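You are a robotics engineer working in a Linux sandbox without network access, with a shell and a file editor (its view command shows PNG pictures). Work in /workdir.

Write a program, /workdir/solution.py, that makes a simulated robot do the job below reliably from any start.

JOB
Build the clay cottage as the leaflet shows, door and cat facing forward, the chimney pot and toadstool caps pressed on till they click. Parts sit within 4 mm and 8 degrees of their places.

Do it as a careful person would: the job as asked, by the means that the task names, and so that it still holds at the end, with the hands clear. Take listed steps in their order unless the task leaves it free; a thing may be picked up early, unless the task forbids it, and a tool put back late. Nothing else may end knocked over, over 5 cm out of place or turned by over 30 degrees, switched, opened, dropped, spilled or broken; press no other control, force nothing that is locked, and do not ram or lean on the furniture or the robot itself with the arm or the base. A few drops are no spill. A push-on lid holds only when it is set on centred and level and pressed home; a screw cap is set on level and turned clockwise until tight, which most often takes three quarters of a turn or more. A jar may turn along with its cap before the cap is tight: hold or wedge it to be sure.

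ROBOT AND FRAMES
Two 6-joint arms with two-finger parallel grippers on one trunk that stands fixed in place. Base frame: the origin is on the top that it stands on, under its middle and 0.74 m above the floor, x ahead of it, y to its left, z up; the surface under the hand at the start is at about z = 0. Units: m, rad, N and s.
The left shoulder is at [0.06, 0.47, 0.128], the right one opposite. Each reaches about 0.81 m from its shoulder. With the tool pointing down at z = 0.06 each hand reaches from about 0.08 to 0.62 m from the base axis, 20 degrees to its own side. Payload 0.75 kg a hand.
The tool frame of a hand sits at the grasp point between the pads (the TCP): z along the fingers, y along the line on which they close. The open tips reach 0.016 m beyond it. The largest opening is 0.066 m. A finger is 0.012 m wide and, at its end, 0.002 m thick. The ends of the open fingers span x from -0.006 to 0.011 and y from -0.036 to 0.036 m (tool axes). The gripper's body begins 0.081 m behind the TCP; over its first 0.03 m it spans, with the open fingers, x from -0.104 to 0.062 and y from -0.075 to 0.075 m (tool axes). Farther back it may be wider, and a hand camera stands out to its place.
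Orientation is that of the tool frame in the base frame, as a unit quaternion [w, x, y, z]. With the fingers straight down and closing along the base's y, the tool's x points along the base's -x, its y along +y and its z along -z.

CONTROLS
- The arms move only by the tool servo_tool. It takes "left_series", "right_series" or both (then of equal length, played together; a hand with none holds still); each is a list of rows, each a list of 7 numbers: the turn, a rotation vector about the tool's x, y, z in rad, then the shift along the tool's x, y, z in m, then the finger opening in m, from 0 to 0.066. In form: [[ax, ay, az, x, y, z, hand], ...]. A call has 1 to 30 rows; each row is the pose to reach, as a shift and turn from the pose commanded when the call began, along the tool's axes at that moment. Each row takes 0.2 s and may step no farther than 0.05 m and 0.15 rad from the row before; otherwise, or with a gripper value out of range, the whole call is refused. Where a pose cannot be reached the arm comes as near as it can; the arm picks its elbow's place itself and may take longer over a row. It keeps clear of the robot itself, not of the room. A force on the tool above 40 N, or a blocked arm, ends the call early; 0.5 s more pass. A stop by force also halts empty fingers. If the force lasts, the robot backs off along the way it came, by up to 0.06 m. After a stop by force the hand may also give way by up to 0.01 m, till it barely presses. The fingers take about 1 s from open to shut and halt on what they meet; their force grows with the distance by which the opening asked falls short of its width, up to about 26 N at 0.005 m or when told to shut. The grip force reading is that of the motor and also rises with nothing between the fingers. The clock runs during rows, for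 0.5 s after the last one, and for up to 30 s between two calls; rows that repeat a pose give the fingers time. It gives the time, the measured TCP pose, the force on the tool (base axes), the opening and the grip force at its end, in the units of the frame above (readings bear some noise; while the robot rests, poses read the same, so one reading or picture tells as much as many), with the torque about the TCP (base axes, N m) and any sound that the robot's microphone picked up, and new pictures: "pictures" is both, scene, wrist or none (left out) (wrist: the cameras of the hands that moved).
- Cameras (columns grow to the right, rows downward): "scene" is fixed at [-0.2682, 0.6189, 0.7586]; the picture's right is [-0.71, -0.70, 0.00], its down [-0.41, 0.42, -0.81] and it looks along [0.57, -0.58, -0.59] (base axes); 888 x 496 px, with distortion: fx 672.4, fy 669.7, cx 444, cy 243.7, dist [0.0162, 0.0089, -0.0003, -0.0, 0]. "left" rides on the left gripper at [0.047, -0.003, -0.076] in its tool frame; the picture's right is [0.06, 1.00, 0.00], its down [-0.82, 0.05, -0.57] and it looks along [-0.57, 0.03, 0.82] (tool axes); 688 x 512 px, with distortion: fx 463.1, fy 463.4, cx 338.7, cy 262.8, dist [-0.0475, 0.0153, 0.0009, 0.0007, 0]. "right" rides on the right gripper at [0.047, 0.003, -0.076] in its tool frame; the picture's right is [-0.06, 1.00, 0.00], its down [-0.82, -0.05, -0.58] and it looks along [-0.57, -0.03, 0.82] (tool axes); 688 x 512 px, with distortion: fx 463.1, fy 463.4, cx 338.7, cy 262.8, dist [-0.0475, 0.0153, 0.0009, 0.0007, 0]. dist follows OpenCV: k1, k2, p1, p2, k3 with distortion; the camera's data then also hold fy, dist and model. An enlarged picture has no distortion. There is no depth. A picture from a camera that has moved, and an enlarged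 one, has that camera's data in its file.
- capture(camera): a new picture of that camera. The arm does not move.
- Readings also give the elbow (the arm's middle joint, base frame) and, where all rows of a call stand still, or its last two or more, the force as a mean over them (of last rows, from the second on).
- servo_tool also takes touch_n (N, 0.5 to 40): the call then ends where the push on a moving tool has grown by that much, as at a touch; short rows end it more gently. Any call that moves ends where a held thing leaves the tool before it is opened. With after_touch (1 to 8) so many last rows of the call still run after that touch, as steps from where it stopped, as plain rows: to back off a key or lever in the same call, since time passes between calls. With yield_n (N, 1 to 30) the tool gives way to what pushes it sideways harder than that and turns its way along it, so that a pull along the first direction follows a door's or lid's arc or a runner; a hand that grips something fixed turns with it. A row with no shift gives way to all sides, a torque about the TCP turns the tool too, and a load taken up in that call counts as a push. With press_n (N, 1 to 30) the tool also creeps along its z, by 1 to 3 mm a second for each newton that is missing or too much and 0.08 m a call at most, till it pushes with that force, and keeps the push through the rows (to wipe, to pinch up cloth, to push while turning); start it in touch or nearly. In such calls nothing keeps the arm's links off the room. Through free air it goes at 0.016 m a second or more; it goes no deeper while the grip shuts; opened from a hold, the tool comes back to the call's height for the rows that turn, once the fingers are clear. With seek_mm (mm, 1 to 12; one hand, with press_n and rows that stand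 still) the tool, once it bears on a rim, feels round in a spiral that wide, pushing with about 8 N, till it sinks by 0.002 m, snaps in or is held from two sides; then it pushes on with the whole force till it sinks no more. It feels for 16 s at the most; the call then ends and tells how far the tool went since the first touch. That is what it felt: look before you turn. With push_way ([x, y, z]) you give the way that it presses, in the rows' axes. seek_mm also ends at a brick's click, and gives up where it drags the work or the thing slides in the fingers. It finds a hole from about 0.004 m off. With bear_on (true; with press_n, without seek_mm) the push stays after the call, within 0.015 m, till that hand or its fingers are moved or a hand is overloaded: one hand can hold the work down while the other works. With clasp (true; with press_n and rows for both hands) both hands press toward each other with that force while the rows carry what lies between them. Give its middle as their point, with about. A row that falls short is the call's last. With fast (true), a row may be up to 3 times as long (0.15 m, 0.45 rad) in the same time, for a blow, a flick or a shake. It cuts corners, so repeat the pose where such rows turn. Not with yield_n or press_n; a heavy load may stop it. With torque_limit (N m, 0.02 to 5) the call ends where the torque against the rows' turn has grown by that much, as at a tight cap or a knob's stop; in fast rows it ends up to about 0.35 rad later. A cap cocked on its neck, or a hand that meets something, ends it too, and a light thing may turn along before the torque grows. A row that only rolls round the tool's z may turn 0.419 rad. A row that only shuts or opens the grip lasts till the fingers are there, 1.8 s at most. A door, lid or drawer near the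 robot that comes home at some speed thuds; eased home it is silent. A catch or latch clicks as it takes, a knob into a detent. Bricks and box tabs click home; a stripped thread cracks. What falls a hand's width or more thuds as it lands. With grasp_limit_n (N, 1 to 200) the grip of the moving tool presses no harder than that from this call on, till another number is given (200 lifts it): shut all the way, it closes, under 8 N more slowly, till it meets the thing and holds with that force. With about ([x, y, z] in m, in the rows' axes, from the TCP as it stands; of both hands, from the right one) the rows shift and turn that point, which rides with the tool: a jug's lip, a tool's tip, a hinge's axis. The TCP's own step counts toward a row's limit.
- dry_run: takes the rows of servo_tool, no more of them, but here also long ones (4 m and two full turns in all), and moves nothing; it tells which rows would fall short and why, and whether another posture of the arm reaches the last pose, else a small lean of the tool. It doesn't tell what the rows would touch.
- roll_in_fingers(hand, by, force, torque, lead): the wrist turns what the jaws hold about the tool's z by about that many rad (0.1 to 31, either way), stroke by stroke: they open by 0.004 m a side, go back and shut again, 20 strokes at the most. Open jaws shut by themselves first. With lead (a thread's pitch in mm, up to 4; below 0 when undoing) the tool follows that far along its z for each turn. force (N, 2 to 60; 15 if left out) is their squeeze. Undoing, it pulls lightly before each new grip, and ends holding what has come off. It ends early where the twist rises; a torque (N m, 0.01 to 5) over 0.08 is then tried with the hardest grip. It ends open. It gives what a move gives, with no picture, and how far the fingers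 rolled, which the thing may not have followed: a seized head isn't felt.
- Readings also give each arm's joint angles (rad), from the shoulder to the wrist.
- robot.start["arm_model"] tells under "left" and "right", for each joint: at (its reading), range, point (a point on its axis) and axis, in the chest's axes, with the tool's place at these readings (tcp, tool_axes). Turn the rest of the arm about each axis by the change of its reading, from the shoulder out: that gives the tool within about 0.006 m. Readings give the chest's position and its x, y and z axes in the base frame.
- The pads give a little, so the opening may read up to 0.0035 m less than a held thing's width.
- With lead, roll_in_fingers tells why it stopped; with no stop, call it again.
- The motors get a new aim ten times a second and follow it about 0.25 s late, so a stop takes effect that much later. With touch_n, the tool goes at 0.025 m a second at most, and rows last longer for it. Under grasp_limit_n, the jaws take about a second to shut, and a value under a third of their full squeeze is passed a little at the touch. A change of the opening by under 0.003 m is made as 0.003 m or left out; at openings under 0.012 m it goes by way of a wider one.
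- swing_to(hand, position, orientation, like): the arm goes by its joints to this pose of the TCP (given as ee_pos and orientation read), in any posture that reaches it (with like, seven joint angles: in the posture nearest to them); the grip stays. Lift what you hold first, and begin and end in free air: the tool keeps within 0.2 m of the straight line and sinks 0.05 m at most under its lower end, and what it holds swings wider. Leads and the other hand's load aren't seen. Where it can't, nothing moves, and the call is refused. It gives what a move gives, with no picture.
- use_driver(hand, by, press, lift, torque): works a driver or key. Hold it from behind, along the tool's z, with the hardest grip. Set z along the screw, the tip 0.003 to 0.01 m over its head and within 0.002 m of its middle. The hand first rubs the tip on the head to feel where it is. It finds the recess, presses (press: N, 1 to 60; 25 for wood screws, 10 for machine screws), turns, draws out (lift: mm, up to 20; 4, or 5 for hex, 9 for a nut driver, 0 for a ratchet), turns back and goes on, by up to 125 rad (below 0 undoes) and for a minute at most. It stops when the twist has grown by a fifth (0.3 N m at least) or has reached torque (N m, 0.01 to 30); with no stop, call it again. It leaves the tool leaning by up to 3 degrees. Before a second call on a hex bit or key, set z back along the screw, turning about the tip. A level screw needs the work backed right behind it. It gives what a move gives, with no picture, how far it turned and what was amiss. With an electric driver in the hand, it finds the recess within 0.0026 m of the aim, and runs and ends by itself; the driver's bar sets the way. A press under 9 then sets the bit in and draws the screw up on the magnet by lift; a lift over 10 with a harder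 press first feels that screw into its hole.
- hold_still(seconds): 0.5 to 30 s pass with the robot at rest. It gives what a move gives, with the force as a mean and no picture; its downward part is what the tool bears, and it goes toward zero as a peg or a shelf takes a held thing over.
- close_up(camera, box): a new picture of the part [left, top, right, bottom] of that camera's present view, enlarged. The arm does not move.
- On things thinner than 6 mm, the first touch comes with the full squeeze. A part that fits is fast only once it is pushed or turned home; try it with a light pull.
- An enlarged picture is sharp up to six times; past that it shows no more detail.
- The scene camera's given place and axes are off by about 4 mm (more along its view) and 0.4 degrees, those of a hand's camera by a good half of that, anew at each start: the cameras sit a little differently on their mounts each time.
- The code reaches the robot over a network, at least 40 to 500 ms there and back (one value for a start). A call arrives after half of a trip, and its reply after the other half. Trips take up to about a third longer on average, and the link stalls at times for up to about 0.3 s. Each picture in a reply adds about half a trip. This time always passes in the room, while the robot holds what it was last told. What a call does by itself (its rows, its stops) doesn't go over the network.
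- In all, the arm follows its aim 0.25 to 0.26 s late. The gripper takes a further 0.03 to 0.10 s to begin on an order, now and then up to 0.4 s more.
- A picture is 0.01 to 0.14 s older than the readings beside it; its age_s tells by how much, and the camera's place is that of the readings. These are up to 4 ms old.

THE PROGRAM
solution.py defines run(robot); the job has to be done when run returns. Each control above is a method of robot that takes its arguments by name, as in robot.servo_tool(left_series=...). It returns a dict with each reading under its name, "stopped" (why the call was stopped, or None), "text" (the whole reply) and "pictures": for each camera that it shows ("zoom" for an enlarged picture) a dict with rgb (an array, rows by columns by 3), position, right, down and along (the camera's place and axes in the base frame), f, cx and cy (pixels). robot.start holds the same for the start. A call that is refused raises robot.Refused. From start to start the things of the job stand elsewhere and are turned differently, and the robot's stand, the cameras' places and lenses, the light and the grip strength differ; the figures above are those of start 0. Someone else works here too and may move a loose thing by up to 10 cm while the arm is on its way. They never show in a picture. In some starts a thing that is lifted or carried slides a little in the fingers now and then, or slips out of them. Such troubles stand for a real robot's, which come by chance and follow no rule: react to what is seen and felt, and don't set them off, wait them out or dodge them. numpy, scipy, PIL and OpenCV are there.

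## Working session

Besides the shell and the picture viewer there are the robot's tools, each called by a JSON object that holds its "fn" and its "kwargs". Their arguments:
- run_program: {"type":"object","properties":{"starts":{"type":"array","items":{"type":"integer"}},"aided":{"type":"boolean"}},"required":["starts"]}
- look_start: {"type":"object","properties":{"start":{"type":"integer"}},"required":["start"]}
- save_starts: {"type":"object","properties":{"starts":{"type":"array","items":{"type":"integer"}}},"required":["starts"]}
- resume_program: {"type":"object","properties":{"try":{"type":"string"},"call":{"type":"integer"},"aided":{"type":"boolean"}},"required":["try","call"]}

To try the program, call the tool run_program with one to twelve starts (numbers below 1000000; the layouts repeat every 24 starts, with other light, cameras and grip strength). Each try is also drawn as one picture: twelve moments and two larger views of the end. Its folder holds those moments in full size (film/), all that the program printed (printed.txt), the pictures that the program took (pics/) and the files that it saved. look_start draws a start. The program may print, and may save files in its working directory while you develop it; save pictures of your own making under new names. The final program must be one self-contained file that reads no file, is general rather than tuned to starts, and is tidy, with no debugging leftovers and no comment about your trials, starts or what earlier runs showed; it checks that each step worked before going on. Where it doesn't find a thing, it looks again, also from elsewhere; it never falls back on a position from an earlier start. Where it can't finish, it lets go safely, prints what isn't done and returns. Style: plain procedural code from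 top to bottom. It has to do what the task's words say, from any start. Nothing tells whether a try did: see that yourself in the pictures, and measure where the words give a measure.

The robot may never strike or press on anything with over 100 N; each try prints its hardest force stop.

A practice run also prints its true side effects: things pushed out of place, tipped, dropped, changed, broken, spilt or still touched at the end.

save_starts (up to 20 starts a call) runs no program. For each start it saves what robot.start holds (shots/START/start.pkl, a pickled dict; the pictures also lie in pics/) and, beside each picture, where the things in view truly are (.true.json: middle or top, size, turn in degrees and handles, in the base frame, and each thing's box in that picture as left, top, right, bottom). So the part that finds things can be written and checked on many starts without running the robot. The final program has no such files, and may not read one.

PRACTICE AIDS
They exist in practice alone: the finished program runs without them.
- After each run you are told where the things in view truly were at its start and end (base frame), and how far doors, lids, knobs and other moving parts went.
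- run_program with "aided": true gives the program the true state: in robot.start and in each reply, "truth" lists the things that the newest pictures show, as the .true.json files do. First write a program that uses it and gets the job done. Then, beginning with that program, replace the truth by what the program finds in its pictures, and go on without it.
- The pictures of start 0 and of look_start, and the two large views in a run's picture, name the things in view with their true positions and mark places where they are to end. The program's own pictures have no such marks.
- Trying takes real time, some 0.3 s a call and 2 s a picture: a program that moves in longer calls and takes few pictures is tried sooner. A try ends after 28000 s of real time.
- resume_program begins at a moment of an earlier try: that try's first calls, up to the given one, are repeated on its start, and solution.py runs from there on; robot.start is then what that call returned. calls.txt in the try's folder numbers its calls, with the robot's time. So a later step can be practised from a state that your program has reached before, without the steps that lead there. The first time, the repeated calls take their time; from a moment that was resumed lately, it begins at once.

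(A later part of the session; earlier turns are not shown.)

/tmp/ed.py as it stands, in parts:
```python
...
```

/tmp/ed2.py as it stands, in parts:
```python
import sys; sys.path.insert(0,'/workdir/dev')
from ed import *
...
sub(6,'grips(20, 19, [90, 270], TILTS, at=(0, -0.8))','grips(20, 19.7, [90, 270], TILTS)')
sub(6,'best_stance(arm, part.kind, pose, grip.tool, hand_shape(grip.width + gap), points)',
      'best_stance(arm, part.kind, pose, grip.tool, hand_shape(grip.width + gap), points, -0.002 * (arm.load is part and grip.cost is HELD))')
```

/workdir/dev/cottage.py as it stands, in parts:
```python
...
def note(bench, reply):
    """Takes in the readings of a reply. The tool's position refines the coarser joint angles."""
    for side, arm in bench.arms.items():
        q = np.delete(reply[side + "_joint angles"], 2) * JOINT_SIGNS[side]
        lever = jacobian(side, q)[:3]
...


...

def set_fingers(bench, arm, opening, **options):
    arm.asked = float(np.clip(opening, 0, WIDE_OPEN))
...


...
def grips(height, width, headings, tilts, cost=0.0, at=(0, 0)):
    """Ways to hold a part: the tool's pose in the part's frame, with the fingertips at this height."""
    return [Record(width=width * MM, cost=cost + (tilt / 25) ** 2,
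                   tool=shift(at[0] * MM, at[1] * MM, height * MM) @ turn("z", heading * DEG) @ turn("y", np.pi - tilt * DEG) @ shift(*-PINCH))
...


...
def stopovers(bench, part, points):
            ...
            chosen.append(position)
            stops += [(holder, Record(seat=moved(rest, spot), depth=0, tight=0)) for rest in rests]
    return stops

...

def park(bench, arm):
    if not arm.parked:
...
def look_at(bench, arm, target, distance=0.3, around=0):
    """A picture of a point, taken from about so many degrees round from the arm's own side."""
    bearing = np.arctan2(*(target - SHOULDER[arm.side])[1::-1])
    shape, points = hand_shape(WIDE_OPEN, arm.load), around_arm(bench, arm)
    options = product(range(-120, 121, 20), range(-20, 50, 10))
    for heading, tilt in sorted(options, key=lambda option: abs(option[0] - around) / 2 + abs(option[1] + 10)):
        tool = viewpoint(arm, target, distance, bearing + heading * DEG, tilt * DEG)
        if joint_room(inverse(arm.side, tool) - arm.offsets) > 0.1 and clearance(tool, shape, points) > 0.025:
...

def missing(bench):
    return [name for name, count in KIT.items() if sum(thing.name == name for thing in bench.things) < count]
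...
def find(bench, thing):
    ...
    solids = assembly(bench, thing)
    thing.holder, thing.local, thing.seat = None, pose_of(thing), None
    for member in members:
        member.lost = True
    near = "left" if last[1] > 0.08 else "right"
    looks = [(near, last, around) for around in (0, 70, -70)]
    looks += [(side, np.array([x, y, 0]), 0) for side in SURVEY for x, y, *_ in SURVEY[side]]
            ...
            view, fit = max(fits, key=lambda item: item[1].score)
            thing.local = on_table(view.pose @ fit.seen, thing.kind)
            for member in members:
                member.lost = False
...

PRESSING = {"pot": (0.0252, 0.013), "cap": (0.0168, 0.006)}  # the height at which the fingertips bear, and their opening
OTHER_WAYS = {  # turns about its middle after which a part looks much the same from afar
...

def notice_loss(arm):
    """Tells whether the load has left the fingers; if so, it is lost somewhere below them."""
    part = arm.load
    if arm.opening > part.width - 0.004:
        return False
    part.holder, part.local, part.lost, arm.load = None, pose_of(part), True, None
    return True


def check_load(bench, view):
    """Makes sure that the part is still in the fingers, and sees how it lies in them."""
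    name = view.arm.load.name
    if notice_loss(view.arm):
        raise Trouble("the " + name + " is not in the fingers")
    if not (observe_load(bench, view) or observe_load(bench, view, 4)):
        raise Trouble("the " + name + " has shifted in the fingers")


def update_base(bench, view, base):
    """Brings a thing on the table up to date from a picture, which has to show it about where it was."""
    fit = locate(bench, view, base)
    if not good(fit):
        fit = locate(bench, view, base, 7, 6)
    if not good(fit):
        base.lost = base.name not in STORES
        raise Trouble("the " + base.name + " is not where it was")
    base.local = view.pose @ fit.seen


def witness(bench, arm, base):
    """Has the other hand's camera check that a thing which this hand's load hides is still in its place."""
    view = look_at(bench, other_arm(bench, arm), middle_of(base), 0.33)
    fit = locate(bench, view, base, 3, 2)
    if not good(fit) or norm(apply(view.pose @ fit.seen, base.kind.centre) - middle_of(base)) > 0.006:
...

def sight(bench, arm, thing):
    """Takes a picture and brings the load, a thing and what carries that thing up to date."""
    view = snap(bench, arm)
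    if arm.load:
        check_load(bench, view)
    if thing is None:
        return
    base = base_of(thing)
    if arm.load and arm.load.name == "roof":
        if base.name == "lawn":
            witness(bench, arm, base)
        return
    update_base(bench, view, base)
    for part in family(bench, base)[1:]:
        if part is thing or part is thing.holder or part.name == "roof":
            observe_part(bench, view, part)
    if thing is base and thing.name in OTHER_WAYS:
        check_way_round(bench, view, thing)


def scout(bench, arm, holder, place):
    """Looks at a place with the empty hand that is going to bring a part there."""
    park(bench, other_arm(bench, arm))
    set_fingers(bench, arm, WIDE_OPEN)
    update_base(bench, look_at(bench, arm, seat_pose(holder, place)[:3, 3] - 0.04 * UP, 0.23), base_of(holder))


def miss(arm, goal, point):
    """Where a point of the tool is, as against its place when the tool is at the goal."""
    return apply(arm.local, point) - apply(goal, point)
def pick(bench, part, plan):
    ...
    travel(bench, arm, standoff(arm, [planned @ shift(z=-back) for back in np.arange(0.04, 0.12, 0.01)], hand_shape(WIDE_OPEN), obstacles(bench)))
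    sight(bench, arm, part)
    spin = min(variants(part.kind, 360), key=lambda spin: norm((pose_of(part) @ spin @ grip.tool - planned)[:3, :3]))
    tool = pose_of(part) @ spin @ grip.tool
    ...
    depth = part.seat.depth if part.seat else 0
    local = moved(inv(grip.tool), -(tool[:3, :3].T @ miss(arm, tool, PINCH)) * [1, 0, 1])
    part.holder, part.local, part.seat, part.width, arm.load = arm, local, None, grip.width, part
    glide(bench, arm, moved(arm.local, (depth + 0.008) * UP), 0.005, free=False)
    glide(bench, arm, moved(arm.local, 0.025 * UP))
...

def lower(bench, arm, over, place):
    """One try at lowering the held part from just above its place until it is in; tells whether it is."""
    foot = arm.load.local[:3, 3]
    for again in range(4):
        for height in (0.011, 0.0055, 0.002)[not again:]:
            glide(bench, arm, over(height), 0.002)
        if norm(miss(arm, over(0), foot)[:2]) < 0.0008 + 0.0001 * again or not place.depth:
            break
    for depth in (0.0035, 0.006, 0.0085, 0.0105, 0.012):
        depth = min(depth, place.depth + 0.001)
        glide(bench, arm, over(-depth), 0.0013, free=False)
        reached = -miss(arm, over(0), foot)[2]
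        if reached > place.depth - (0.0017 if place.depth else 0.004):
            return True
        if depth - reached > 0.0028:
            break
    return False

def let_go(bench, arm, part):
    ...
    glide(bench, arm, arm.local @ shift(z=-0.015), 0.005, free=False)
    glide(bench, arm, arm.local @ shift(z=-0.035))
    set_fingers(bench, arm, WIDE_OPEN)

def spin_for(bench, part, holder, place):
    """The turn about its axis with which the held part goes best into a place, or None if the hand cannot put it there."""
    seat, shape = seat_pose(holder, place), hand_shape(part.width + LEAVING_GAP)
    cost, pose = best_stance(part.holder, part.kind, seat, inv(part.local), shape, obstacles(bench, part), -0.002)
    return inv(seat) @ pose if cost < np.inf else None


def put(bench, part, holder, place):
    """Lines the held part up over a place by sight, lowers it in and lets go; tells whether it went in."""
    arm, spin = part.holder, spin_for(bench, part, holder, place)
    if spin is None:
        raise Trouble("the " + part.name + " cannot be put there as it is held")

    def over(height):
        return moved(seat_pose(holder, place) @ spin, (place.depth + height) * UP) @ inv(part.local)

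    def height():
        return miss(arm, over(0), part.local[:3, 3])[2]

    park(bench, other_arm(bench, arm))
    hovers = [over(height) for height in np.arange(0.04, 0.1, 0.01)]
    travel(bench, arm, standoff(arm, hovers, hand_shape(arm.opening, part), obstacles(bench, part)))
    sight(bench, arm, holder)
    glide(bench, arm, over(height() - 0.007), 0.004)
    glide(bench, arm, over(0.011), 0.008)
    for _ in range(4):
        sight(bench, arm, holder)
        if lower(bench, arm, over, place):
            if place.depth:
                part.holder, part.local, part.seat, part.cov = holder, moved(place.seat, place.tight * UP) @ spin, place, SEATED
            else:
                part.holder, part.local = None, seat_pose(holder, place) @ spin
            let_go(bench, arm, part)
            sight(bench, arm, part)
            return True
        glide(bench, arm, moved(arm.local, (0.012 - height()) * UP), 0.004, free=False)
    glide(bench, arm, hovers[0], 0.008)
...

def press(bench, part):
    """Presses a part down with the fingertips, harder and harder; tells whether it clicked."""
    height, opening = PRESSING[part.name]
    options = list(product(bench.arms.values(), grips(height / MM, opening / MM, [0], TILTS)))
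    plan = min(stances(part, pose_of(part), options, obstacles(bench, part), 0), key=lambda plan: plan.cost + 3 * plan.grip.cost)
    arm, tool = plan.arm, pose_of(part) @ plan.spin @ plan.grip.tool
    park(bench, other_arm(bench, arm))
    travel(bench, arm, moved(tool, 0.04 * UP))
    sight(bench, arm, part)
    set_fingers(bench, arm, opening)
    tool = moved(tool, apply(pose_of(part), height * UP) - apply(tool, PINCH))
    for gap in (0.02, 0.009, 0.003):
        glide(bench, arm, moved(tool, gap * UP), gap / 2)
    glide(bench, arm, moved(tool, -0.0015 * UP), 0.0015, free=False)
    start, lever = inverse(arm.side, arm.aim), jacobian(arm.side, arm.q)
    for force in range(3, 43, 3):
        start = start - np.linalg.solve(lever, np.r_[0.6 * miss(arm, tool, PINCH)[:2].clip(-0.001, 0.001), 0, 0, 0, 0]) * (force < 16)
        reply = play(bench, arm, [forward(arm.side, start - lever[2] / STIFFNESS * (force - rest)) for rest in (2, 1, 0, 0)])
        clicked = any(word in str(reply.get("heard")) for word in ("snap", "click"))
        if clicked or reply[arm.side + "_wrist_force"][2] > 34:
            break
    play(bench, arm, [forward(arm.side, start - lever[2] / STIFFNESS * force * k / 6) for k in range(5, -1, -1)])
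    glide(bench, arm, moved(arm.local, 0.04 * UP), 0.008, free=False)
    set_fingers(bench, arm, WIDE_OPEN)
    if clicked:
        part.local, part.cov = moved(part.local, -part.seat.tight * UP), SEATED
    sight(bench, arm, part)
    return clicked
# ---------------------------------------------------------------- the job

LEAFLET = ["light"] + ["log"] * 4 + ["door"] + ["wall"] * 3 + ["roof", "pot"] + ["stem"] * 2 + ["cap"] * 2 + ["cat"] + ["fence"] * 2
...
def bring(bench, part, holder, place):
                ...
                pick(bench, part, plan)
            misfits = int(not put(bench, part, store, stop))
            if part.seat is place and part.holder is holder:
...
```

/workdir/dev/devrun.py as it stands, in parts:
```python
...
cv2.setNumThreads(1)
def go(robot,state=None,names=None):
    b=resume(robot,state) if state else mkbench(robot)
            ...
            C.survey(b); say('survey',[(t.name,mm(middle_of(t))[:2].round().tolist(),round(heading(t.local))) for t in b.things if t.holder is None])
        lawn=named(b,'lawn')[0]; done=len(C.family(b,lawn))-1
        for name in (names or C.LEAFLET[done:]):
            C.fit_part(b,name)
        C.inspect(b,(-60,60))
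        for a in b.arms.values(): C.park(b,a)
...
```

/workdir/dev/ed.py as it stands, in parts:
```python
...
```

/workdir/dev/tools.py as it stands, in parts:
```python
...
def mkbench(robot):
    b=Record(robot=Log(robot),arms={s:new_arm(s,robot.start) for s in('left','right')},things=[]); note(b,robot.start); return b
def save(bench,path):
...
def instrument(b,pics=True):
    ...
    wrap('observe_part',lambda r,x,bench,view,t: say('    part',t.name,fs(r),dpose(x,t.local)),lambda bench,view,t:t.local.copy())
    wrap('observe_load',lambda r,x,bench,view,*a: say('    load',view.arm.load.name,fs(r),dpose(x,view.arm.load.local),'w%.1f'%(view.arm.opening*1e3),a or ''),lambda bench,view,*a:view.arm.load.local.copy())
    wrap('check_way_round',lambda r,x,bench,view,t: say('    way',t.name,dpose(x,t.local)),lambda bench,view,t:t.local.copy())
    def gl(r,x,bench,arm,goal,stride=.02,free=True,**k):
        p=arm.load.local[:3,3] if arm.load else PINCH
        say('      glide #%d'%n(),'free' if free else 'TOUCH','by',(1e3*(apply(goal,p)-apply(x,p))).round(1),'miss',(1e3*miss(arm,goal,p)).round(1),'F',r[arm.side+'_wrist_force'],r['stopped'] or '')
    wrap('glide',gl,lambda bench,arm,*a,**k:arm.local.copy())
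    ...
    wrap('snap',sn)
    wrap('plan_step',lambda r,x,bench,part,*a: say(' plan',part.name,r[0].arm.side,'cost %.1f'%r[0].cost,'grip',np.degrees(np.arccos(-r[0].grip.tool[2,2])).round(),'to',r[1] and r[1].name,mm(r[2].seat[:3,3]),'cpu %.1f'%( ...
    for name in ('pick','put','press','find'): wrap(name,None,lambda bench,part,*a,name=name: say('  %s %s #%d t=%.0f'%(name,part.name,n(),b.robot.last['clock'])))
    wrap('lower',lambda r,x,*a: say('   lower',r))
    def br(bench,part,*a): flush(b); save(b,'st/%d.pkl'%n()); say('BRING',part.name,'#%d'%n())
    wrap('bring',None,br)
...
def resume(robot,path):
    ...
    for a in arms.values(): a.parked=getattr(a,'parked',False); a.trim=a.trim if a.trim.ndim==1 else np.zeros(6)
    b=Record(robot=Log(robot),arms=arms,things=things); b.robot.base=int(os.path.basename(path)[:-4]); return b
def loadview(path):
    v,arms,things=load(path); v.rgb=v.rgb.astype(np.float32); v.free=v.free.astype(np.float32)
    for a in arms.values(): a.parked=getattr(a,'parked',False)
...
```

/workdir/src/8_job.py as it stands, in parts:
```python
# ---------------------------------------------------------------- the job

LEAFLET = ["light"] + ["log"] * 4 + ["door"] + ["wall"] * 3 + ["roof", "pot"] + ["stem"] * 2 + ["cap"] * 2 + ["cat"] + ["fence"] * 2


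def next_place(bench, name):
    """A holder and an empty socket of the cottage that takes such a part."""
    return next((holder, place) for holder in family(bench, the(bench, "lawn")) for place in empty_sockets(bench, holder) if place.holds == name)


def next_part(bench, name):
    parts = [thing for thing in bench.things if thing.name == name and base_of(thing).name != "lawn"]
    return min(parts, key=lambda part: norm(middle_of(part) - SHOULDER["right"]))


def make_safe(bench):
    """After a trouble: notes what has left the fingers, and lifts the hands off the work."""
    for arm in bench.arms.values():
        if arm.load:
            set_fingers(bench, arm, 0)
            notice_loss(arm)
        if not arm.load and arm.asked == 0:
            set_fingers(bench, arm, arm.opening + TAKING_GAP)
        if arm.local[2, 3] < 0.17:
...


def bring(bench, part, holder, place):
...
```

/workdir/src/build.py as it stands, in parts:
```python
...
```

```bash
cd /workdir && sed -i '$d' /tmp/ed2.py && sed -i '$d' /tmp/ed2.py && cat >> /tmp/ed2.py <<'E'
sub(6,'best_stance(arm, part.kind, pose, grip.tool, hand_shape(grip.width + gap), points)','best_stance(arm, part.kind, pose, grip.tool, hand_shape(grip.width + gap), points, grip.leeway)')
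sub(6,'Record(width=width * MM, cost=cost + (tilt / 25) ** 2,','Record(width=width * MM, cost=cost + (tilt / 25) ** 2, leeway=0.0,')
sub(6,'depth=0, tight=0))','depth=0, tight=0, floor=spot[2]))')
redef(6,'plan_step','''
def present_hold(part):
    grip = Record(tool=inv(part.local), width=part.width, cost=0.0, leeway=-0.002)
    return Record(arm=part.holder, grip=grip, cost=0.0)


def plan_step(bench, part, holder, place, avoid=None):
    """The next carry of a part toward its place: straight there, or to a stopover."""
    points, options = obstacles(bench, part), list(product(bench.arms.values(), GRIPS[part.name]))
    taking = [present_hold(part)] if is_held(bench, part) else stances(part, pose_of(part), options, points, TAKING_GAP)
    direct = best_carry(part, taking, seat_pose(holder, place), points, LEAVING_GAP)
    best = (direct.cost + 100 * (place is avoid), direct, holder, place) if direct else (np.inf, None, None, None)
    if best[0] > EASY_CARRY:
        leaving = stances(part, seat_pose(holder, place), options, points, LEAVING_GAP)
        for tried, (store, stop) in enumerate(stopovers(bench, part, points)):
            if best[0] < EASY_CARRY + tried / 2 and tried >= 6:
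                break
            second = best_carry(part, leaving, seat_pose(store, stop), points, TAKING_GAP)
            first = second and best_carry(part, taking, seat_pose(store, stop), points, LEAVING_GAP)
            if first and first.cost + second.cost + 2 + 100 * (stop is avoid) < best[0]:
                best = (first.cost + second.cost + 2 + 100 * (stop is avoid), first, store, stop)
    if best[1] is None:
        raise Trouble("no hand can carry the " + part.name + " to its place")
    return best[1:]
''')
# handling
sub(7,'    thing.holder, thing.local, thing.seat = None, pose_of(thing), None\n','')
sub(7,'            thing.local = on_table(view.pose @ fit.seen, thing.kind)\n','            thing.local, thing.floor, thing.known_way_round = on_table(view.pose @ fit.seen, thing.kind), 0.0, False\n')
sub(7,'"pot": (0.0252,','"pot": (0.026,')
sub(7,'''    near = "left" if last[1] > 0.08 else "right"
    looks = [(near, last, around)''','''    looks = [(nearer_arm(bench, last).side, last, around)''')
sub(7,'def missing(bench):','''def nearer_arm(bench, point):
    return bench.arms["left" if point[1] > 0.08 else "right"]


def missing(bench):''')
sub(7,'''    bearing = np.arctan2(*(target - SHOULDER[arm.side])[1::-1])
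    shape, points = hand_shape(WIDE_OPEN, arm.load), around_arm(bench, arm)''','''    shape, points = hand_shape(WIDE_OPEN, arm.load), around_arm(bench, arm)''')
sub(7,'distance, bearing + heading * DEG, tilt * DEG)','distance, bearing(arm, target) + heading * DEG, tilt * DEG)')
sub(7,'def park(bench, arm):','''def bearing(arm, point):
    return np.arctan2(*(point - SHOULDER[arm.side])[1::-1])


def park(bench, arm):''')
redef(7,'check_way_round','''
def check_way_round(bench, part):
    """Takes a close look at a loose part, and turns its pose round if it then suits the picture better."""
    arm = nearer_arm(bench, middle_of(part))
    park(bench, other_arm(bench, arm))
    view = look_at(bench, arm, middle_of(part), 0.21 + part.kind.radius)
    update_base(bench, view, part)
    view = enlarge(bench, view, middle_of(part), 2.5) if part.kind.radius < 0.04 else view
    poses = [part.local @ shift(*part.kind.centre) @ flip @ shift(*-part.kind.centre) for flip in [np.eye(4)] + OTHER_WAYS[part.name]]
    fits = [track(view, inv(view.pose) @ pose, part.kind.solids, doubt(view, pose, 1.5, 6) + spread(0, 0, 0, 2, 2, 0), in_front(bench, view, part))
            for pose in poses]
    if not any(fits):
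        raise Trouble("the " + part.name + " cannot be made out")
    part.local, part.known_way_round = view.pose @ max(filter(None, fits), key=lambda fit: fit.score).seen, True
''')
redef(7,'notice_loss','''
def notice_loss(arm):
    """Tells whether the load has left the fingers; if so, it is lost somewhere below them."""
    if arm.opening > arm.load.width - 0.004:
        return False
    lose(arm.load)
    arm.load = None
    return True
''')
redef(7,'check_load','''
def check_load(bench, view):
    """Makes sure that the part is still in the fingers, and lies in them as it did."""
    part = view.arm.load
    if notice_loss(view.arm):
        raise Trouble("the " + part.name + " is not in the fingers")
    if not observe_load(bench, view) and part.alarms < 3:
        part.alarms, part.steady = part.alarms + 1, False
        raise Trouble("the " + part.name + " may have slid in the fingers")


def examine(bench, arm):
    """Holds the load up to the other hand's camera, which sees from the side how it lies in the fingers."""
    other, side = other_arm(bench, arm), np.sign(SHOULDER[arm.side][1])
    for x, y in ((0.25, 0.05), (0.33, 0.12), (0.18, 0.08)):
        park(bench, other)
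        place = np.array([x, y * side, 0.22])
        travel(bench, arm, pointing(place, bearing(other, place) - side * np.pi / 2))
        travel(bench, other, viewpoint(other, middle_of(arm.load), 0.19 + arm.load.kind.radius, bearing(other, place), 35 * DEG))
        if measure_load(bench, snap(bench, other), arm):
            break
    arm.load.steady = True
    park(bench, other)
''')
redef(7,'update_base','''
def update_base(bench, view, base):
    """Brings a thing on the table up to date from a picture, which has to show it about where it was."""
    fit = locate(bench, view, base)
    if not good(fit):
        fit = max(filter(None, (fit, locate(bench, view, base, 7, 6))), key=lambda fit: fit.score, default=None)
    if good(fit) or (base.name in STORES and fit and fit.score > 0.15):
        base.local = view.pose @ fit.seen
    elif base.name not in STORES:
        lose(base)
        raise Trouble("the " + base.name + " is not where it was")
''')
sub(7,'''        base.lost = base.name not in STORES
        raise Trouble("the " + base.name + " is not where it was")


def sight''','''        lose(base)
        raise Trouble("the " + base.name + " is not where it was")


def sight''')
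redef(7,'sight','''
def sight(bench, arm, thing):
    """Takes a picture and brings the load, a thing and what carries that thing up to date; tells whether it showed."""
    view = snap(bench, arm)
    if arm.load:
        check_load(bench, view)
    if thing is None:
        return True
    base = base_of(thing)
    if arm.load and arm.load.name == "roof":
        if base.name == "lawn":
            witness(bench, arm, base)
        return True
    update_base(bench, view, base)
    wanted = [part for part in family(bench, base)[1:] if part is thing or part is thing.holder or part.name == "roof"]
    return all([observe_part(bench, view, part) or part is not thing for part in wanted])


def confirm(bench, arm, part):
    """Makes sure that a part is where it was put, if need be from other sides."""
    if sight(bench, arm, part):
        return
    for around in (0, 70, -70):
        look_at(bench, arm, middle_of(part), 0.24, around)
        if sight(bench, arm, part):
            return
    lose(part)
    raise Trouble("the " + part.name + " is not where it was put")
''')
sub(7,'''    sight(bench, arm, part)
    spin = min(''','''    sight(bench, arm, part)
    spin = min(''')
sub(7,'''    local = moved(inv(grip.tool), -(tool[:3, :3].T @ miss(arm, tool, PINCH)) * [1, 0, 1])
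    part.holder, part.local, part.seat, part.width, arm.load = arm, local, None, grip.width, part
''','''    part.local = part.taken = moved(inv(grip.tool), -(tool[:3, :3].T @ miss(arm, tool, PINCH)) * [1, 0, 1])
    part.holder, part.seat, part.width, part.steady, part.alarms, arm.load = arm, None, grip.width, True, 0, part
''')
redef(7,'lower','''
def lower(bench, arm, over, place):
    """One try at lowering the held part from just above its place until it is in; tells whether it is."""
    foot = arm.load.local[:3, 3]
    for again in range(4):
        for height in (0.011, 0.0055, 0.002)[not again:]:
            glide(bench, arm, over(height), 0.002)
        if norm(miss(arm, over(0), foot)[:2]) < 0.0008 + 0.0001 * again or not place.depth:
            break
    for depth in (0.0035, 0.006, 0.0085, 0.0105, 0.012):
        depth = min(depth, place.depth + 0.001)
        glide(bench, arm, over(-depth), 0.0013, free=False)
        reached = -miss(arm, over(0), foot)[2]
        if reached > place.depth - 0.0017 or depth - reached > 0.0028 or not place.depth:
            break
    return reached > (0.6 * place.depth if place.depth else -0.004)
''')
redef(7,'spin_for','''
def spin_for(bench, part, holder, place):
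    """The turn about its axis with which the held part goes best into a place."""
    hold = present_hold(part)
    found = stances(part, seat_pose(holder, place), [(hold.arm, hold.grip)], obstacles(bench, part), LEAVING_GAP)
    if not found:
        raise Trouble("the " + part.name + " cannot be put there as it is held")
    return found[0].spin
''')
redef(7,'put','''
def put(bench, part, holder, place, asides):
    """Lines the held part up over a place by sight, lowers it in and lets go; tells whether it went in.

    It has one try for each of the asides, by which it is shifted from where it is seen to belong.
    """
    arm, spin = part.holder, spin_for(bench, part, holder, place)

    def over(height, aside=(0, 0)):
        return moved(seat_pose(holder, place) @ spin, np.r_[aside, place.depth + height]) @ inv(part.local)

    def height():
        return miss(arm, over(0), part.local[:3, 3])[2]

    park(bench, other_arm(bench, arm))
    hovers = [over(height) for height in np.arange(0.04, 0.1, 0.01)]
    travel(bench, arm, standoff(arm, hovers, hand_shape(arm.opening, part), obstacles(bench, part)))
    sight(bench, arm, holder)
    glide(bench, arm, over(height() - 0.007), 0.004)
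    glide(bench, arm, over(0.011), 0.008)
    for aside in asides:
        sight(bench, arm, holder)
        if lower(bench, arm, lambda height: over(height, aside), place):
            if place.depth:
                part.holder, part.local, part.seat, part.cov = holder, moved(place.seat, place.tight * UP) @ spin, place, SEATED
            else:
                part.holder, part.local, part.floor = None, seat_pose(holder, place) @ spin, place.floor
            let_go(bench, arm, part)
            confirm(bench, arm, part)
            return True
        glide(bench, arm, moved(arm.local, (0.012 - height()) * UP), 0.004, free=False)
    glide(bench, arm, hovers[0], 0.008)
    part.steady = False
    return False
''')
sub(7,'''    if clicked:
        part.local, part.cov = moved(part.local, -part.seat.tight * UP), SEATED
    sight(bench, arm, part)
    return clicked''','''    if clicked:
        part.local, part.cov, part.clicked = moved(part.local, -part.seat.tight * UP), SEATED, True
    confirm(bench, arm, part)''')
sub(7,'harder and harder; tells whether it clicked.','harder and harder, until it clicks.')
open('/workdir/src/8_job.py','w').write('''# ---------------------------------------------------------------- the job

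LEAFLET = ("light", "log", "door", "wall", "roof", "pot", "stem", "cap", "cat", "fence")
DEAD_ON = np.zeros((2, 2))
ROUND_ABOUT = np.array([[0, 0], [0, 0], [1, 0], [-1, 0], [0, 1], [0, -1]]) * 1.2 * MM


def make_safe(bench):
    """After a trouble: notes what has left the fingers, and lifts the hands off the work."""
    for arm in bench.arms.values():
        if arm.load:
            set_fingers(bench, arm, 0)
            notice_loss(arm)
        if not arm.load and arm.asked == 0:
            set_fingers(bench, arm, arm.opening + TAKING_GAP)
        if arm.local[2, 3] < 0.17:
            glide(bench, arm, moved(arm.local, 0.045 * UP), 0.008, free=False)
        if not arm.load and arm.asked < WIDE_OPEN:
            set_fingers(bench, arm, WIDE_OPEN)


def find_the_lost(bench):
    for thing in bench.things:
        if thing.lost and thing.holder is None:
            find(bench, thing)


def bring(bench, part, holder, place):
    """Carries a part to its place, by way of stopovers if need be, and tries again after troubles."""
    misfits = []
    for _ in range(16):
        try:
            find_the_lost(bench)
            if is_held(bench, part) and not part.steady:
                examine(bench, part.holder)
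            if part.name in OTHER_WAYS and not part.known_way_round:
                check_way_round(bench, part)
            plan, store, stop = plan_step(bench, part, holder, place, misfits[-1] if len(misfits) > 1 else None)
            if not is_held(bench, part):
                if part.name == "roof" and stop is place:
                    scout(bench, plan.arm, holder, place)
                pick(bench, part, plan)
            misfits = [] if put(bench, part, store, stop, ROUND_ABOUT if misfits else DEAD_ON) else misfits + [stop]
            if part.seat is place and part.holder is holder:
                return
        except Trouble as trouble:
            print("Trying again, because", trouble)
            make_safe(bench)
    raise Trouble("the " + part.name + " could not be fitted")


def offset(part):
    """How far a part is from its place: the distance of its middle, and the angle."""
    wrong = min((untwist(shift(*-part.kind.centre) @ inv(part.seat.seat @ spin) @ part.local @ shift(*part.kind.centre))
                 for spin in variants(part.kind, 360)), key=lambda step: norm(step[3:]))
    return norm(wrong[:3]), norm(wrong[3:])


def open_places(bench):
    """The sockets of the cottage that are empty or whose part has yet to click, in the leaflet's order."""
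    cottage = family(bench, the(bench, "lawn"))
    places = [(holder, place, None) for holder in cottage for place in empty_sockets(bench, holder)]
    places += [(part.holder, part.seat, part) for part in cottage[1:] if part.seat.tight and not part.clicked]
    return sorted(places, key=lambda item: (LEAFLET.index(item[1].holds), item[2] is None))


def next_part(bench, name):
    parts = [thing for thing in bench.things if thing.name == name and base_of(thing).name != "lawn"]
    return min(parts, key=lambda part: norm(middle_of(part) - SHOULDER["right"]))


def inspect(bench, arounds):
    """Looks the cottage over from some sides; returns the parts that are out of place or were not seen."""
    arm, lawn = bench.arms["right"], the(bench, "lawn")
    park(bench, other_arm(bench, arm))
    parts, fits = family(bench, lawn)[1:], []
    for around in arounds:
        view = look_at(bench, arm, middle_of(lawn) + 0.03 * UP, 0.3, around)
        update_base(bench, view, lawn)
        fits += [(part, observe_part(bench, view, part)) for part in parts]
    print("inspect", [(part.name, round(offset(part)[0] * 1000, 1), round(offset(part)[1] / DEG, 1), [fit and round(fit.score, 2) for other, fit in fits if other is part]) for part in parts])


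def build(bench):
    for _ in range(40):
        if not open_places(bench):
            return
        holder, place, part = open_places(bench)[0]
        if part is None:
            bring(bench, next_part(bench, place.holds), holder, place)
            continue
        try:
            find_the_lost(bench)
            press(bench, part)
        except Trouble as trouble:
            print("Trying again, because", trouble)
            make_safe(bench)
    raise Trouble("the tries are used up")
''')
E
python3 /tmp/ed2.py && python3 src/build.py && python3 - <<'E'
import re
p='/workdir/dev/tools.py'; s=open(p).read()
a=s.index("    wrap('observe_load'"); b=s.index("    def gl(")
s=s[:a]+'''    TR=[]
    wrap('track',lambda r,x,*a,**k:(TR.append(r),TR.__delitem__(slice(0,-12))))
    def ol(r,x,bench,view):
        p=view.arm.load; say('    load',p.name,r,'w%.1f'%(view.arm.opening*1e3),*['| %s %s'%(fs(f),f and dpose(p.taken,view.arm.mount@f.seen)) for f in TR[-2:]])
    wrap('observe_load',ol)
    wrap('measure_load',lambda r,x,bench,view,arm: say('    SIDE',arm.load.name,r,'vs taken',dpose(x[0],arm.load.local),'vs own',dpose(x[1],arm.load.local),[f and round(f.score,2) for f in TR[-10:]]),lambda bench,view,arm:(arm.load.taken.copy(),arm.load.local.copy()))
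    wrap('check_way_round',lambda r,x,bench,t: say('    WAY',t.name,dpose(x,t.local),[f and round(f.score,2) for f in TR[-1-len(OTHER_WAYS[t.name]):]]),lambda bench,t:t.local.copy())
'''+s[b:]
s=s.replace("for name in ('pick','put','press','find')","wrap('examine',None,lambda bench,arm: say('  examine #%d'%n()))\n    for name in ('pick','put','press','find')")
s=s.replace("    b=Record(robot=Log(robot),arms=arms","    for t in things:\n        for k,x in dict(floor=0.,known_way_round=False,clicked=t.seat is not None).items(): vars(t).setdefault(k,x)\n    b=Record(robot=Log(robot),arms=arms")
s=s.replace("v.free=v.free.astype(np.float32)","v.free=v.free.astype(np.float32); v.shade=0.")
open(p,'w').write(s)
p='/workdir/dev/devrun.py'; s=open(p).read()
a=s.index("        lawn=named"); b=s.index("        C.inspect")
s=s[:a]+"        C.build(b)\n"+s[b:]
s=s.replace("def go(robot,state=None,names=None):","def go(robot,state=None,always=False):").replace("    try:\n","    if always:\n        def ex(r,x,bench,part,plan): C.examine(bench,plan.arm)\n        p0=C.pick\n        def pk(bench,part,plan): p0(bench,part,plan); C.examine(bench,plan.arm)\n        C.pick=pk\n    try:\n")
open(p,'w').write(s)
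E
cat > solution.py <<'E'
import sys; sys.path.insert(0,'/workdir/dev')
import devrun
from tools import *
def run(robot):
    b=resume(robot,'/workdir/runs/018_start2/st/176.pkl'); instrument(b)
    part=C.next_part(b,'door'); holder,place,_=C.open_places(b)[0]
    plan,store,stop=C.plan_step(b,part,holder,place); C.pick(b,part,plan)
    arm=plan.arm
    C.examine(b,arm)
    def lower(bench,arm,over,place):
        foot=arm.load.local[:3,3]
        for h in (0.0055,0.002): C.glide(b,arm,over(h),0.002)
        before=miss(arm,over(0),foot); t=b.robot.last['clock']
        r=b.robot.servo_tool(**{arm.side+'_series':[[0,0,0,0,0,0,0]]*3},press_n=4,seek_mm=4,push_way=(arm.aim[:3,:3].T@-UP).tolist())
        note(b,r); arm.aim=forward(arm.side,arm.q-lag(arm,arm.q,0))
        print(mm(before),mm(miss(arm,over(0),foot)),r['clock']-t,r['stopped'],r[arm.side+'_wrist_force'],[l for l in r['text'].split('\n') if ':' not in l[:22]])
        return False
    C.lower=lower
    for aside in ((0,.0022),(.0022,0),(-.0016,-.0016)):
        try: C.put(b,part,holder,place,[aside])
        except Trouble as e: print(e); C.make_safe(b)
        C.examine(b,arm)
    flush(b)
E
```

```text
(no output)
```

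{"fn": "resume_program", "kwargs": {"try": "018_start2", "call": 176}}

```text
start 2: the program ran to its end; ended at 419 s after 60 calls; force stops 0; side effects: cot wall0 is still touched; picture: runs/021_start2/film.png
truly, at the start (base frame, m): cottage lawn middle [0.267, -0.117, 0.008], turned -86.0 degrees; battery tea light middle [0.349, 0.201, 0.018], turned 86.0 degrees; blue door wall middle [0.215, 0.054, 0.039], turned 0.0 degrees; window wall middle [0.215, 0.089, 0.039], turned 0.0 degrees; window wall middle [0.215, 0.123, 0.039], turned 0.0 degrees; window wall middle [0.215, 0.157, 0.039], turned 0.0 degrees; corner log middle [0.196, -0.296, 0.039], turned -90.0 degrees; corner log middle [0.196, -0.34, 0.039], turned -90.0 degrees; corner log middle [0.244, -0.296, 0.039], turned -90.0 degrees; corner log middle [0.244, -0.34, 0.039], turned -90.0 degrees; cottage roof middle [0.355, 0.062, 0.028], turned -78.0 degrees; toadstool stem middle [-0.01, -0.246, 0.023], turned 115.0 degrees; toadstool stem middle [0.406, -0.224, 0.023], turned -111.0 degrees; picket fence middle [0.215, 0.225, 0.024], turned 0.0 degrees; picket fence middle [0.215, 0.191, 0.024], turned 0.0 degrees; cat figure middle [0.331, -0.32, 0.026], turned -19.0 degrees
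truly, at the end (base frame, m): cottage lawn middle [0.267, -0.117, 0.008], turned -86.0 degrees; battery tea light middle [0.28, -0.092, 0.023], turned 172.0 degrees; blue door wall middle [0.246, 0.051, 0.181], turned -20.0 degrees; window wall middle [0.215, 0.089, 0.039], turned 0.0 degrees; window wall middle [0.215, 0.123, 0.039], turned 0.0 degrees; window wall middle [0.215, 0.157, 0.039], turned 0.0 degrees; corner log middle [0.313, -0.053, 0.039], turned -41.0 degrees; corner log middle [0.242, -0.057, 0.039], turned -131.0 degrees; corner log middle [0.318, -0.124, 0.039], turned -101.0 degrees; corner log middle [0.246, -0.129, 0.039], turned -117.0 degrees; cottage roof middle [0.355, 0.062, 0.028], turned -78.0 degrees; toadstool stem middle [-0.01, -0.246, 0.023], turned 115.0 degrees; toadstool stem middle [0.406, -0.224, 0.023], turned -111.0 degrees; picket fence middle [0.215, 0.225, 0.024], turned 0.0 degrees; picket fence middle [0.215, 0.191, 0.024], turned 0.0 degrees; cat figure middle [0.331, -0.32, 0.026], turned -19.0 degrees
[0.61 0.01 2.01] [ -0.3    0.52 -10.42] 10.600000000000023 stopped in row 3 (left hand): it sank and bears again, or is held from two sides; the commanded pose is now the measured one [1.4, -1.6, 1.5] ["left joints allow a turn about the tool's z of: [2.618, -3.316]", 'the left tool went since the first touch: [-0.0031, 0.0028, -0.0101]', 'stopped in row 3 (left hand): it sank and bears again, or is held from two sides; the commanded pose is now the measured one']
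[0.03 0.19 1.48] [ -1.19  -1.19 -11.26] 7.600000000000023 stopped in row 3 (left hand): it sank and bears again, or is held from two sides; the commanded pose is now the measured one [2.8, -6.3, 5.4] ["left joints allow a turn about the tool's z of: [2.618, -3.316]", 'the left tool went since the first touch: [-0.0007, -0.0006, -0.0106]', 'stopped in row 3 (left hand): it sank and bears again, or is held from two sides; the commanded pose is now the measured one']
[1.26 0.12 1.09] [  1.17  -0.19 -11.24] 6.300000000000011 stopped in row 3 (left hand): it sank and bears again, or is held from two sides; the commanded pose is now the measured one [1.9, -3.8, 1.0] ["left joints allow a turn about the tool's z of: [2.618, -3.316]", 'the left tool went since the first touch: [-0.0005, 0.0001, -0.0102]', 'stopped in row 3 (left hand): it sank and bears again, or is held from two sides; the commanded pose is now the measured one']
```

```bash
cd /workdir && cat runs/021_start2/printed.txt | cut -c1-600; grep -v glide runs/021_start2/log.txt | cut -c1-200
```

```text
[0.61 0.01 2.01] [ -0.3    0.52 -10.42] 10.600000000000023 stopped in row 3 (left hand): it sank and bears again, or is held from two sides; the commanded pose is now the measured one [1.4, -1.6, 1.5] ["left joints allow a turn about the tool's z of: [2.618, -3.316]", 'the left tool went since the first touch: [-0.0031, 0.0028, -0.0101]', 'stopped in row 3 (left hand): it sank and bears again, or is held from two sides; the commanded pose is now the measured one']
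[0.03 0.19 1.48] [ -1.19  -1.19 -11.26] 7.600000000000023 stopped in row 3 (left hand): it sank and bears again, or is held from two sides; the commanded pose is now the measured one [2.8, -6.3, 5.4] ["left joints allow a turn about the tool's z of: [2.618, -3.316]", 'the left tool went since the first touch: [-0.0007, -0.0006, -0.0106]', 'stopped in row 3 (left hand): it sank and bears again, or is held from two sides; the commanded pose is now the measured one']
[1.26 0.12 1.09] [  1.17  -0.19 -11.24] 6.300000000000011 stopped in row 3 (left hand): it sank and bears again, or is held from two sides; the commanded pose is now the measured one [1.9, -3.8, 1.0] ["left joints allow a turn about the tool's z of: [2.618, -3.316]", 'the left tool went since the first touch: [-0.0005, 0.0001, -0.0102]', 'stopped in row 3 (left hand): it sank and bears again, or is held from two sides; the commanded pose is now the measured one']
 plan door left cost 3.6 grip 20.0 to lawn [-25. -21.   5.] cpu 0.6
  pick door #176 t=296
   snap #179 left
    obs rack s0.39 n550 sh0.22 st1.2 [-0.6  0.4  0. ] [-0.2  0.3  0.3] 
    part door s0.30 n194 sh0.67 st0.8 [-0.1 -0.6  0.3] [-0.4 -0.  -0.4]
   snap #187 left
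    load door True w4.7 | s0.36 n181 sh0.48 st1.1 [0.1 0.1 0.2] [ 0.1 -0.   0.2] | s0.41 n202 sh0.52 st0.7 [ 0.7 -0.6  0.3] [-0.5 -1.2 -0. ]
  examine #187
   snap #190 right
    SIDE door True vs taken [ 0.   0.1 -0.1] [ 0.1 -0.1 -0. ] vs own [-0.   0.1 -0.3] [ 0.  -0.1 -0.3] [0.77, 0.34, 0.34, 0.34, 0.35, 0.35, 0.11, 0.13, 0.05, 0.09]
  put door #191 t=322
   snap #193 left
    load door True w4.7 | s0.57 n238 sh0.63 st1.6 [0.1 0.2 0.2] [ 0.3  0.1 -0. ] | s0.44 n225 sh0.55 st2.6 [-5.4 -0.6  2.9] [ 0.   3.9 -0.6]
    obs lawn s0.53 n308 sh0.26 st2.1 [-2.3  0.5  1.5] [-0.1 -0.1 -0.1] 
   snap #196 left
    load door True w4.7 | s0.49 n176 sh0.47 st1.5 [0.  0.2 0.3] [ 0.3 -0.   0.1] | s0.46 n207 sh0.51 st2.0 [-2.  -0.8  1.4] [-0.3  1.  -0.5]
    obs lawn s0.61 n320 sh0.23 st1.6 [ 0.5  0.2 -0.1] [0.1 0.  0. ] 
   STOPPED #199 servo_tool stopped in row 3 (left hand): it sank and bears again, or is held from two sides; the commanded pose is now the measured one None
  examine #201
   snap #205 right
    SIDE door True vs taken [ 3.1 -0.   0.4] [-0.  -2.9 -0.1] vs own [ 3.  -0.2  0. ] [-0.3 -2.9 -0.2] [0.75, 0.34, 0.34, 0.34, 0.35, 0.16, 0.12, 0.14, 0.04, 0.09]
  put door #206 t=356
   snap #208 left
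    load door True w4.9 | s0.51 n182 sh0.49 st1.5 [0.2 0.2 0.2] [0.1 0.1 0.2] | s0.32 n210 sh0.55 st3.0 [-3.4 -1.3  1.4] [-0.7  4.5 -1.8]
    obs lawn s0.51 n308 sh0.28 st1.7 [-0.7 -0.1  0.1] [-0. -0. -0.] 
   snap #211 left
    load door True w4.9 | s0.46 n170 sh0.46 st1.3 [0.2 0.1 0.2] [0.  0.2 0.1] | s0.42 n201 sh0.53 st2.8 [ 0.1 -1.5  2.4] [-0.8 -0.4 -1.2]
    obs lawn s0.60 n318 sh0.24 st1.6 [ 0.2  0.1 -0.1] [0.  0.1 0.1] 
   STOPPED #214 servo_tool stopped in row 3 (left hand): it sank and bears again, or is held from two sides; the commanded pose is now the measured one None
  examine #216
   snap #220 right
    SIDE door True vs taken [-0.8 -0.2  0.1] [-0.2  0.9  0. ] vs own [-1.  -0.3 -0.1] [-0.2  0.7 -0.1] [0.76, 0.35, 0.35, 0.35, 0.35, 0.36, 0.12, 0.13, 0.05, 0.08]
  put door #221 t=388
   snap #223 left
    load door True w4.9 | s0.51 n185 sh0.50 st1.5 [0.  0.3 0.2] [0.2 0.2 0.2] | s0.41 n209 sh0.55 st2.8 [-3.5 -1.4  1.6] [-0.7  3.3 -1.4]
    obs lawn s0.52 n304 sh0.28 st1.7 [-0.2 -0.1  0.1] [-0.  -0.1 -0.1] 
   snap #226 left
    load door True w4.9 | s0.46 n169 sh0.46 st1.2 [0.  0.3 0.2] [0.2 0.2 0.1] | s0.45 n199 sh0.52 st1.5 [-1.4  0.3  2.7] [ 0.6  0.7 -0.2]
    obs lawn s0.60 n322 sh0.24 st1.4 [ 0.2  0.1 -0.3] [0.  0.1 0. ] 
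   STOPPED #229 servo_tool stopped in row 3 (left hand): it sank and bears again, or is held from two sides; the commanded pose is now the measured one None
  examine #231
   snap #235 right
    SIDE door True vs taken [-1.   0.1  0.2] [ 0.1  0.7 -0. ] vs own [-1.  -0.1  0.1] [-0.1  0.5 -0.1] [0.77, 0.35, 0.35, 0.35, 0.35, 0.34, 0.12, 0.13, 0.05, 0.09]
```

```bash
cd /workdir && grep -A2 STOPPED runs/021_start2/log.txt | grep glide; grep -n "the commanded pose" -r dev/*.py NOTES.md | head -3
```

```text
      glide #200 TOUCH by [ 0.   0.  22.4] miss [ 0.  -0.6 -3.7] F [0.9, -3.8, -3.8] 
      glide #201 free by [-0.1 -4.  30.7] miss [-0.9 -0.2 -5. ] F [-3.9, 8.8, -1.8] 
      glide #215 TOUCH by [ 0.   0.  23.3] miss [-0.3  1.5 -4.7] F [0.5, -1.7, -4.2] 
      glide #216 free by [-0.6 -0.9 32.9] miss [ 0.4  1.8 -4.8] F [2.0, -1.7, -4.8] 
      glide #230 TOUCH by [ 0.   0.  23.2] miss [-0.5  0.7 -3.1] F [0.1, -1.6, -3.6] 
      glide #231 free by [ 1.1  1.1 31.4] miss [-1.1 -0.1 -2.8] F [0.3, -0.7, -3.4] 
```

```bash
cd /workdir && cat > /tmp/ed3.py <<'E'
import sys; sys.path.insert(0,'/workdir/dev')
from ed import *
sub(4,'''    for side, arm in bench.arms.items():
        q = np.delete''','''    bench.clicks += any(word in str(reply.get("heard")) for word in ("snap", "click"))
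    for side, arm in bench.arms.items():
        q = np.delete''')
sub(4,'def set_fingers(','''def seek(bench, arm):
    """Has the hand feel round for the hole on whose rim its load is about to bear."""
    note(bench, bench.robot.servo_tool(**{arm.side + "_series": [[0, 0, 0, 0, 0, 0, arm.asked]] * 3},
                                       press_n=4, seek_mm=4, push_way=(-arm.aim[2, :3]).tolist()))
    arm.aim = forward(arm.side, arm.q - lag(arm, arm.q, 0))


def set_fingers(''')
redef(7,'lower','''
def lower(bench, arm, over, place):
    """Lowers the held part from just above its place, feeling for the way in if it jams; tells whether it is in."""
    foot, enough = arm.load.local[:3, 3], 0.6 * place.depth if place.depth else -0.004
    for again in range(4):
        for height in (0.011, 0.0055, 0.002)[not again:]:
            glide(bench, arm, over(height), 0.002)
        if norm(miss(arm, over(0), foot)[:2]) < 0.0008 + 0.0001 * again or not place.depth:
            break
    for depth in (0.0035, 0.006, 0.0085, 0.0105, 0.012):
        depth = min(depth, place.depth + 0.001)
        glide(bench, arm, over(-depth), 0.0013, free=False)
        reached = -miss(arm, over(0), foot)[2]
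        if reached > place.depth - 0.0017 or depth - reached > 0.0028 or not place.depth:
            break
    if reached < enough and place.depth:
        glide(bench, arm, over(0.002 - min(reached, 0)), 0.002, free=False)
        seek(bench, arm)
    return -miss(arm, over(0), foot)[2] > enough
''')
sub(7,'arm.local @ shift(z=-0.035))','arm.local @ shift(z=-0.035), free=False)')
redef(7,'put','''
def put(bench, part, holder, place):
    """Lines the held part up over a place by sight, lowers it in and lets go; tells whether it went in."""
    arm, spin, clicks = part.holder, spin_for(bench, part, holder, place), bench.clicks

    def over(height):
        return moved(seat_pose(holder, place) @ spin, (place.depth + height) * UP) @ inv(part.local)

    park(bench, other_arm(bench, arm))
    hovers = [over(height) for height in np.arange(0.04, 0.1, 0.01)]
    travel(bench, arm, standoff(arm, hovers, hand_shape(arm.opening, part), obstacles(bench, part)))
    sight(bench, arm, holder)
    glide(bench, arm, over(miss(arm, over(0), part.local[:3, 3])[2] - 0.007), 0.004)
    glide(bench, arm, over(0.011), 0.008)
    sight(bench, arm, holder)
    if not lower(bench, arm, over, place):
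        glide(bench, arm, moved(arm.local, 0.015 * UP), 0.004, free=False)
        glide(bench, arm, hovers[0], 0.008, free=False)
        part.steady = False
        return False
    if place.depth:
        part.clicked = bench.clicks > clicks
        part.holder, part.local, part.seat, part.cov = holder, moved(place.seat, place.tight * (not part.clicked) * UP) @ spin, place, SEATED
    else:
        part.holder, part.local, part.floor = None, seat_pose(holder, place) @ spin, place.floor
    let_go(bench, arm, part)
    confirm(bench, arm, part)
    return True
''')
redef(7,'press','''
def press(bench, part):
    """Presses a part down with the fingertips, harder and harder, until it clicks."""
    height, opening = PRESSING[part.name]
    options = list(product(bench.arms.values(), grips(height / MM, opening / MM, [0], TILTS)))
    plan = min(stances(part, pose_of(part), options, obstacles(bench, part), 0), key=lambda plan: plan.cost + 3 * plan.grip.cost, default=None)
    if plan is None:
        raise Trouble("no hand can press on the " + part.name)
    arm, tool, clicks = plan.arm, pose_of(part) @ plan.spin @ plan.grip.tool, bench.clicks
    park(bench, other_arm(bench, arm))
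    travel(bench, arm, moved(tool, 0.04 * UP))
    sight(bench, arm, part)
    set_fingers(bench, arm, opening)
    tool = moved(tool, apply(pose_of(part), height * UP) - apply(tool, PINCH))
    for gap in (0.02, 0.009, 0.003):
        glide(bench, arm, moved(tool, gap * UP), gap / 2)
    glide(bench, arm, moved(tool, -0.0015 * UP), 0.0015, free=False)
    start, lever = inverse(arm.side, arm.aim), jacobian(arm.side, arm.q)
    for force in range(3, 43, 3):
        start = start - np.linalg.solve(lever, np.r_[0.6 * miss(arm, tool, PINCH)[:2].clip(-0.001, 0.001), 0, 0, 0, 0]) * (force < 16)
        reply = play(bench, arm, [forward(arm.side, start - lever[2] / STIFFNESS * (force - rest)) for rest in (2, 1, 0, 0)])
        if bench.clicks > clicks or reply[arm.side + "_wrist_force"][2] > 34:
            break
    play(bench, arm, [forward(arm.side, start - lever[2] / STIFFNESS * force * k / 6) for k in range(5, -1, -1)])
    glide(bench, arm, moved(arm.local, 0.04 * UP), 0.008, free=False)
    set_fingers(bench, arm, WIDE_OPEN)
    part.clicked = bench.clicks > clicks
    part.local, part.cov = moved(part.local, -part.seat.tight * part.clicked * UP), SEATED
    confirm(bench, arm, part)
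''')
sub(8,'''DEAD_ON = np.zeros((2, 2))
ROUND_ABOUT = np.array([[0, 0], [0, 0], [1, 0], [-1, 0], [0, 1], [0, -1]]) * 1.2 * MM
''','')
sub(8,'put(bench, part, store, stop, ROUND_ABOUT if misfits else DEAD_ON)','put(bench, part, store, stop)')
sub(8,'if len(misfits) > 1 else None','if len(misfits) > 2 else None')
E
python3 /tmp/ed3.py && python3 src/build.py && python3 - <<'E'
p='/workdir/dev/tools.py'; s=open(p).read()
s=s.replace("things=[]); note","things=[],clicks=0); note").replace("arms=arms,things=things); b.robot.base","arms=arms,things=things,clicks=0); b.robot.base")
s=s.replace("    wrap('lower',","    wrap('seek',lambda r,x,bench,arm: say('   SEEK',mm(arm.local[:3,3]-x),[l for l in bench.robot.last['text'].split('\\n') if 'first touch' in l]),lambda bench,arm:arm.local[:3,3].copy())\n    wrap('lower',")
s=s.replace("    def br(bench","    wrap('make_safe',None,lambda bench: say(' TROUBLE #%d'%n(),sys.exc_info()[1]))\n    def br(bench")
open(p,'w').write(s)
E
cat > solution.py <<'E'
import sys; sys.path.insert(0,'/workdir/dev')
import devrun
def run(robot): devrun.go(robot,always=True)
E
cat > dev/brief.sh <<'E'
#!/bin/bash
# brief.sh RUN : short account of each try
for d in /workdir/runs/$1_start*; do echo "== $(basename $d) picks $(grep -c '^  pick' $d/log.txt) seeks $(grep -c SEEK $d/log.txt) misfits $(grep -c 'lower False' $d/log.txt) last: $(grep BRING $d/log.txt | tail -1)"; grep "TROUBLE\|^  find" $d/log.txt | sed 's/ TROUBLE //; s/the //g' | tr '\n' ';' | cut -c1-${2:-500}; echo; grep -v "^Trying\|^inspect" $d/printed.txt | tail -3 | cut -c1-300; done
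E
chmod +x dev/brief.sh
```

```text
(no output)
```

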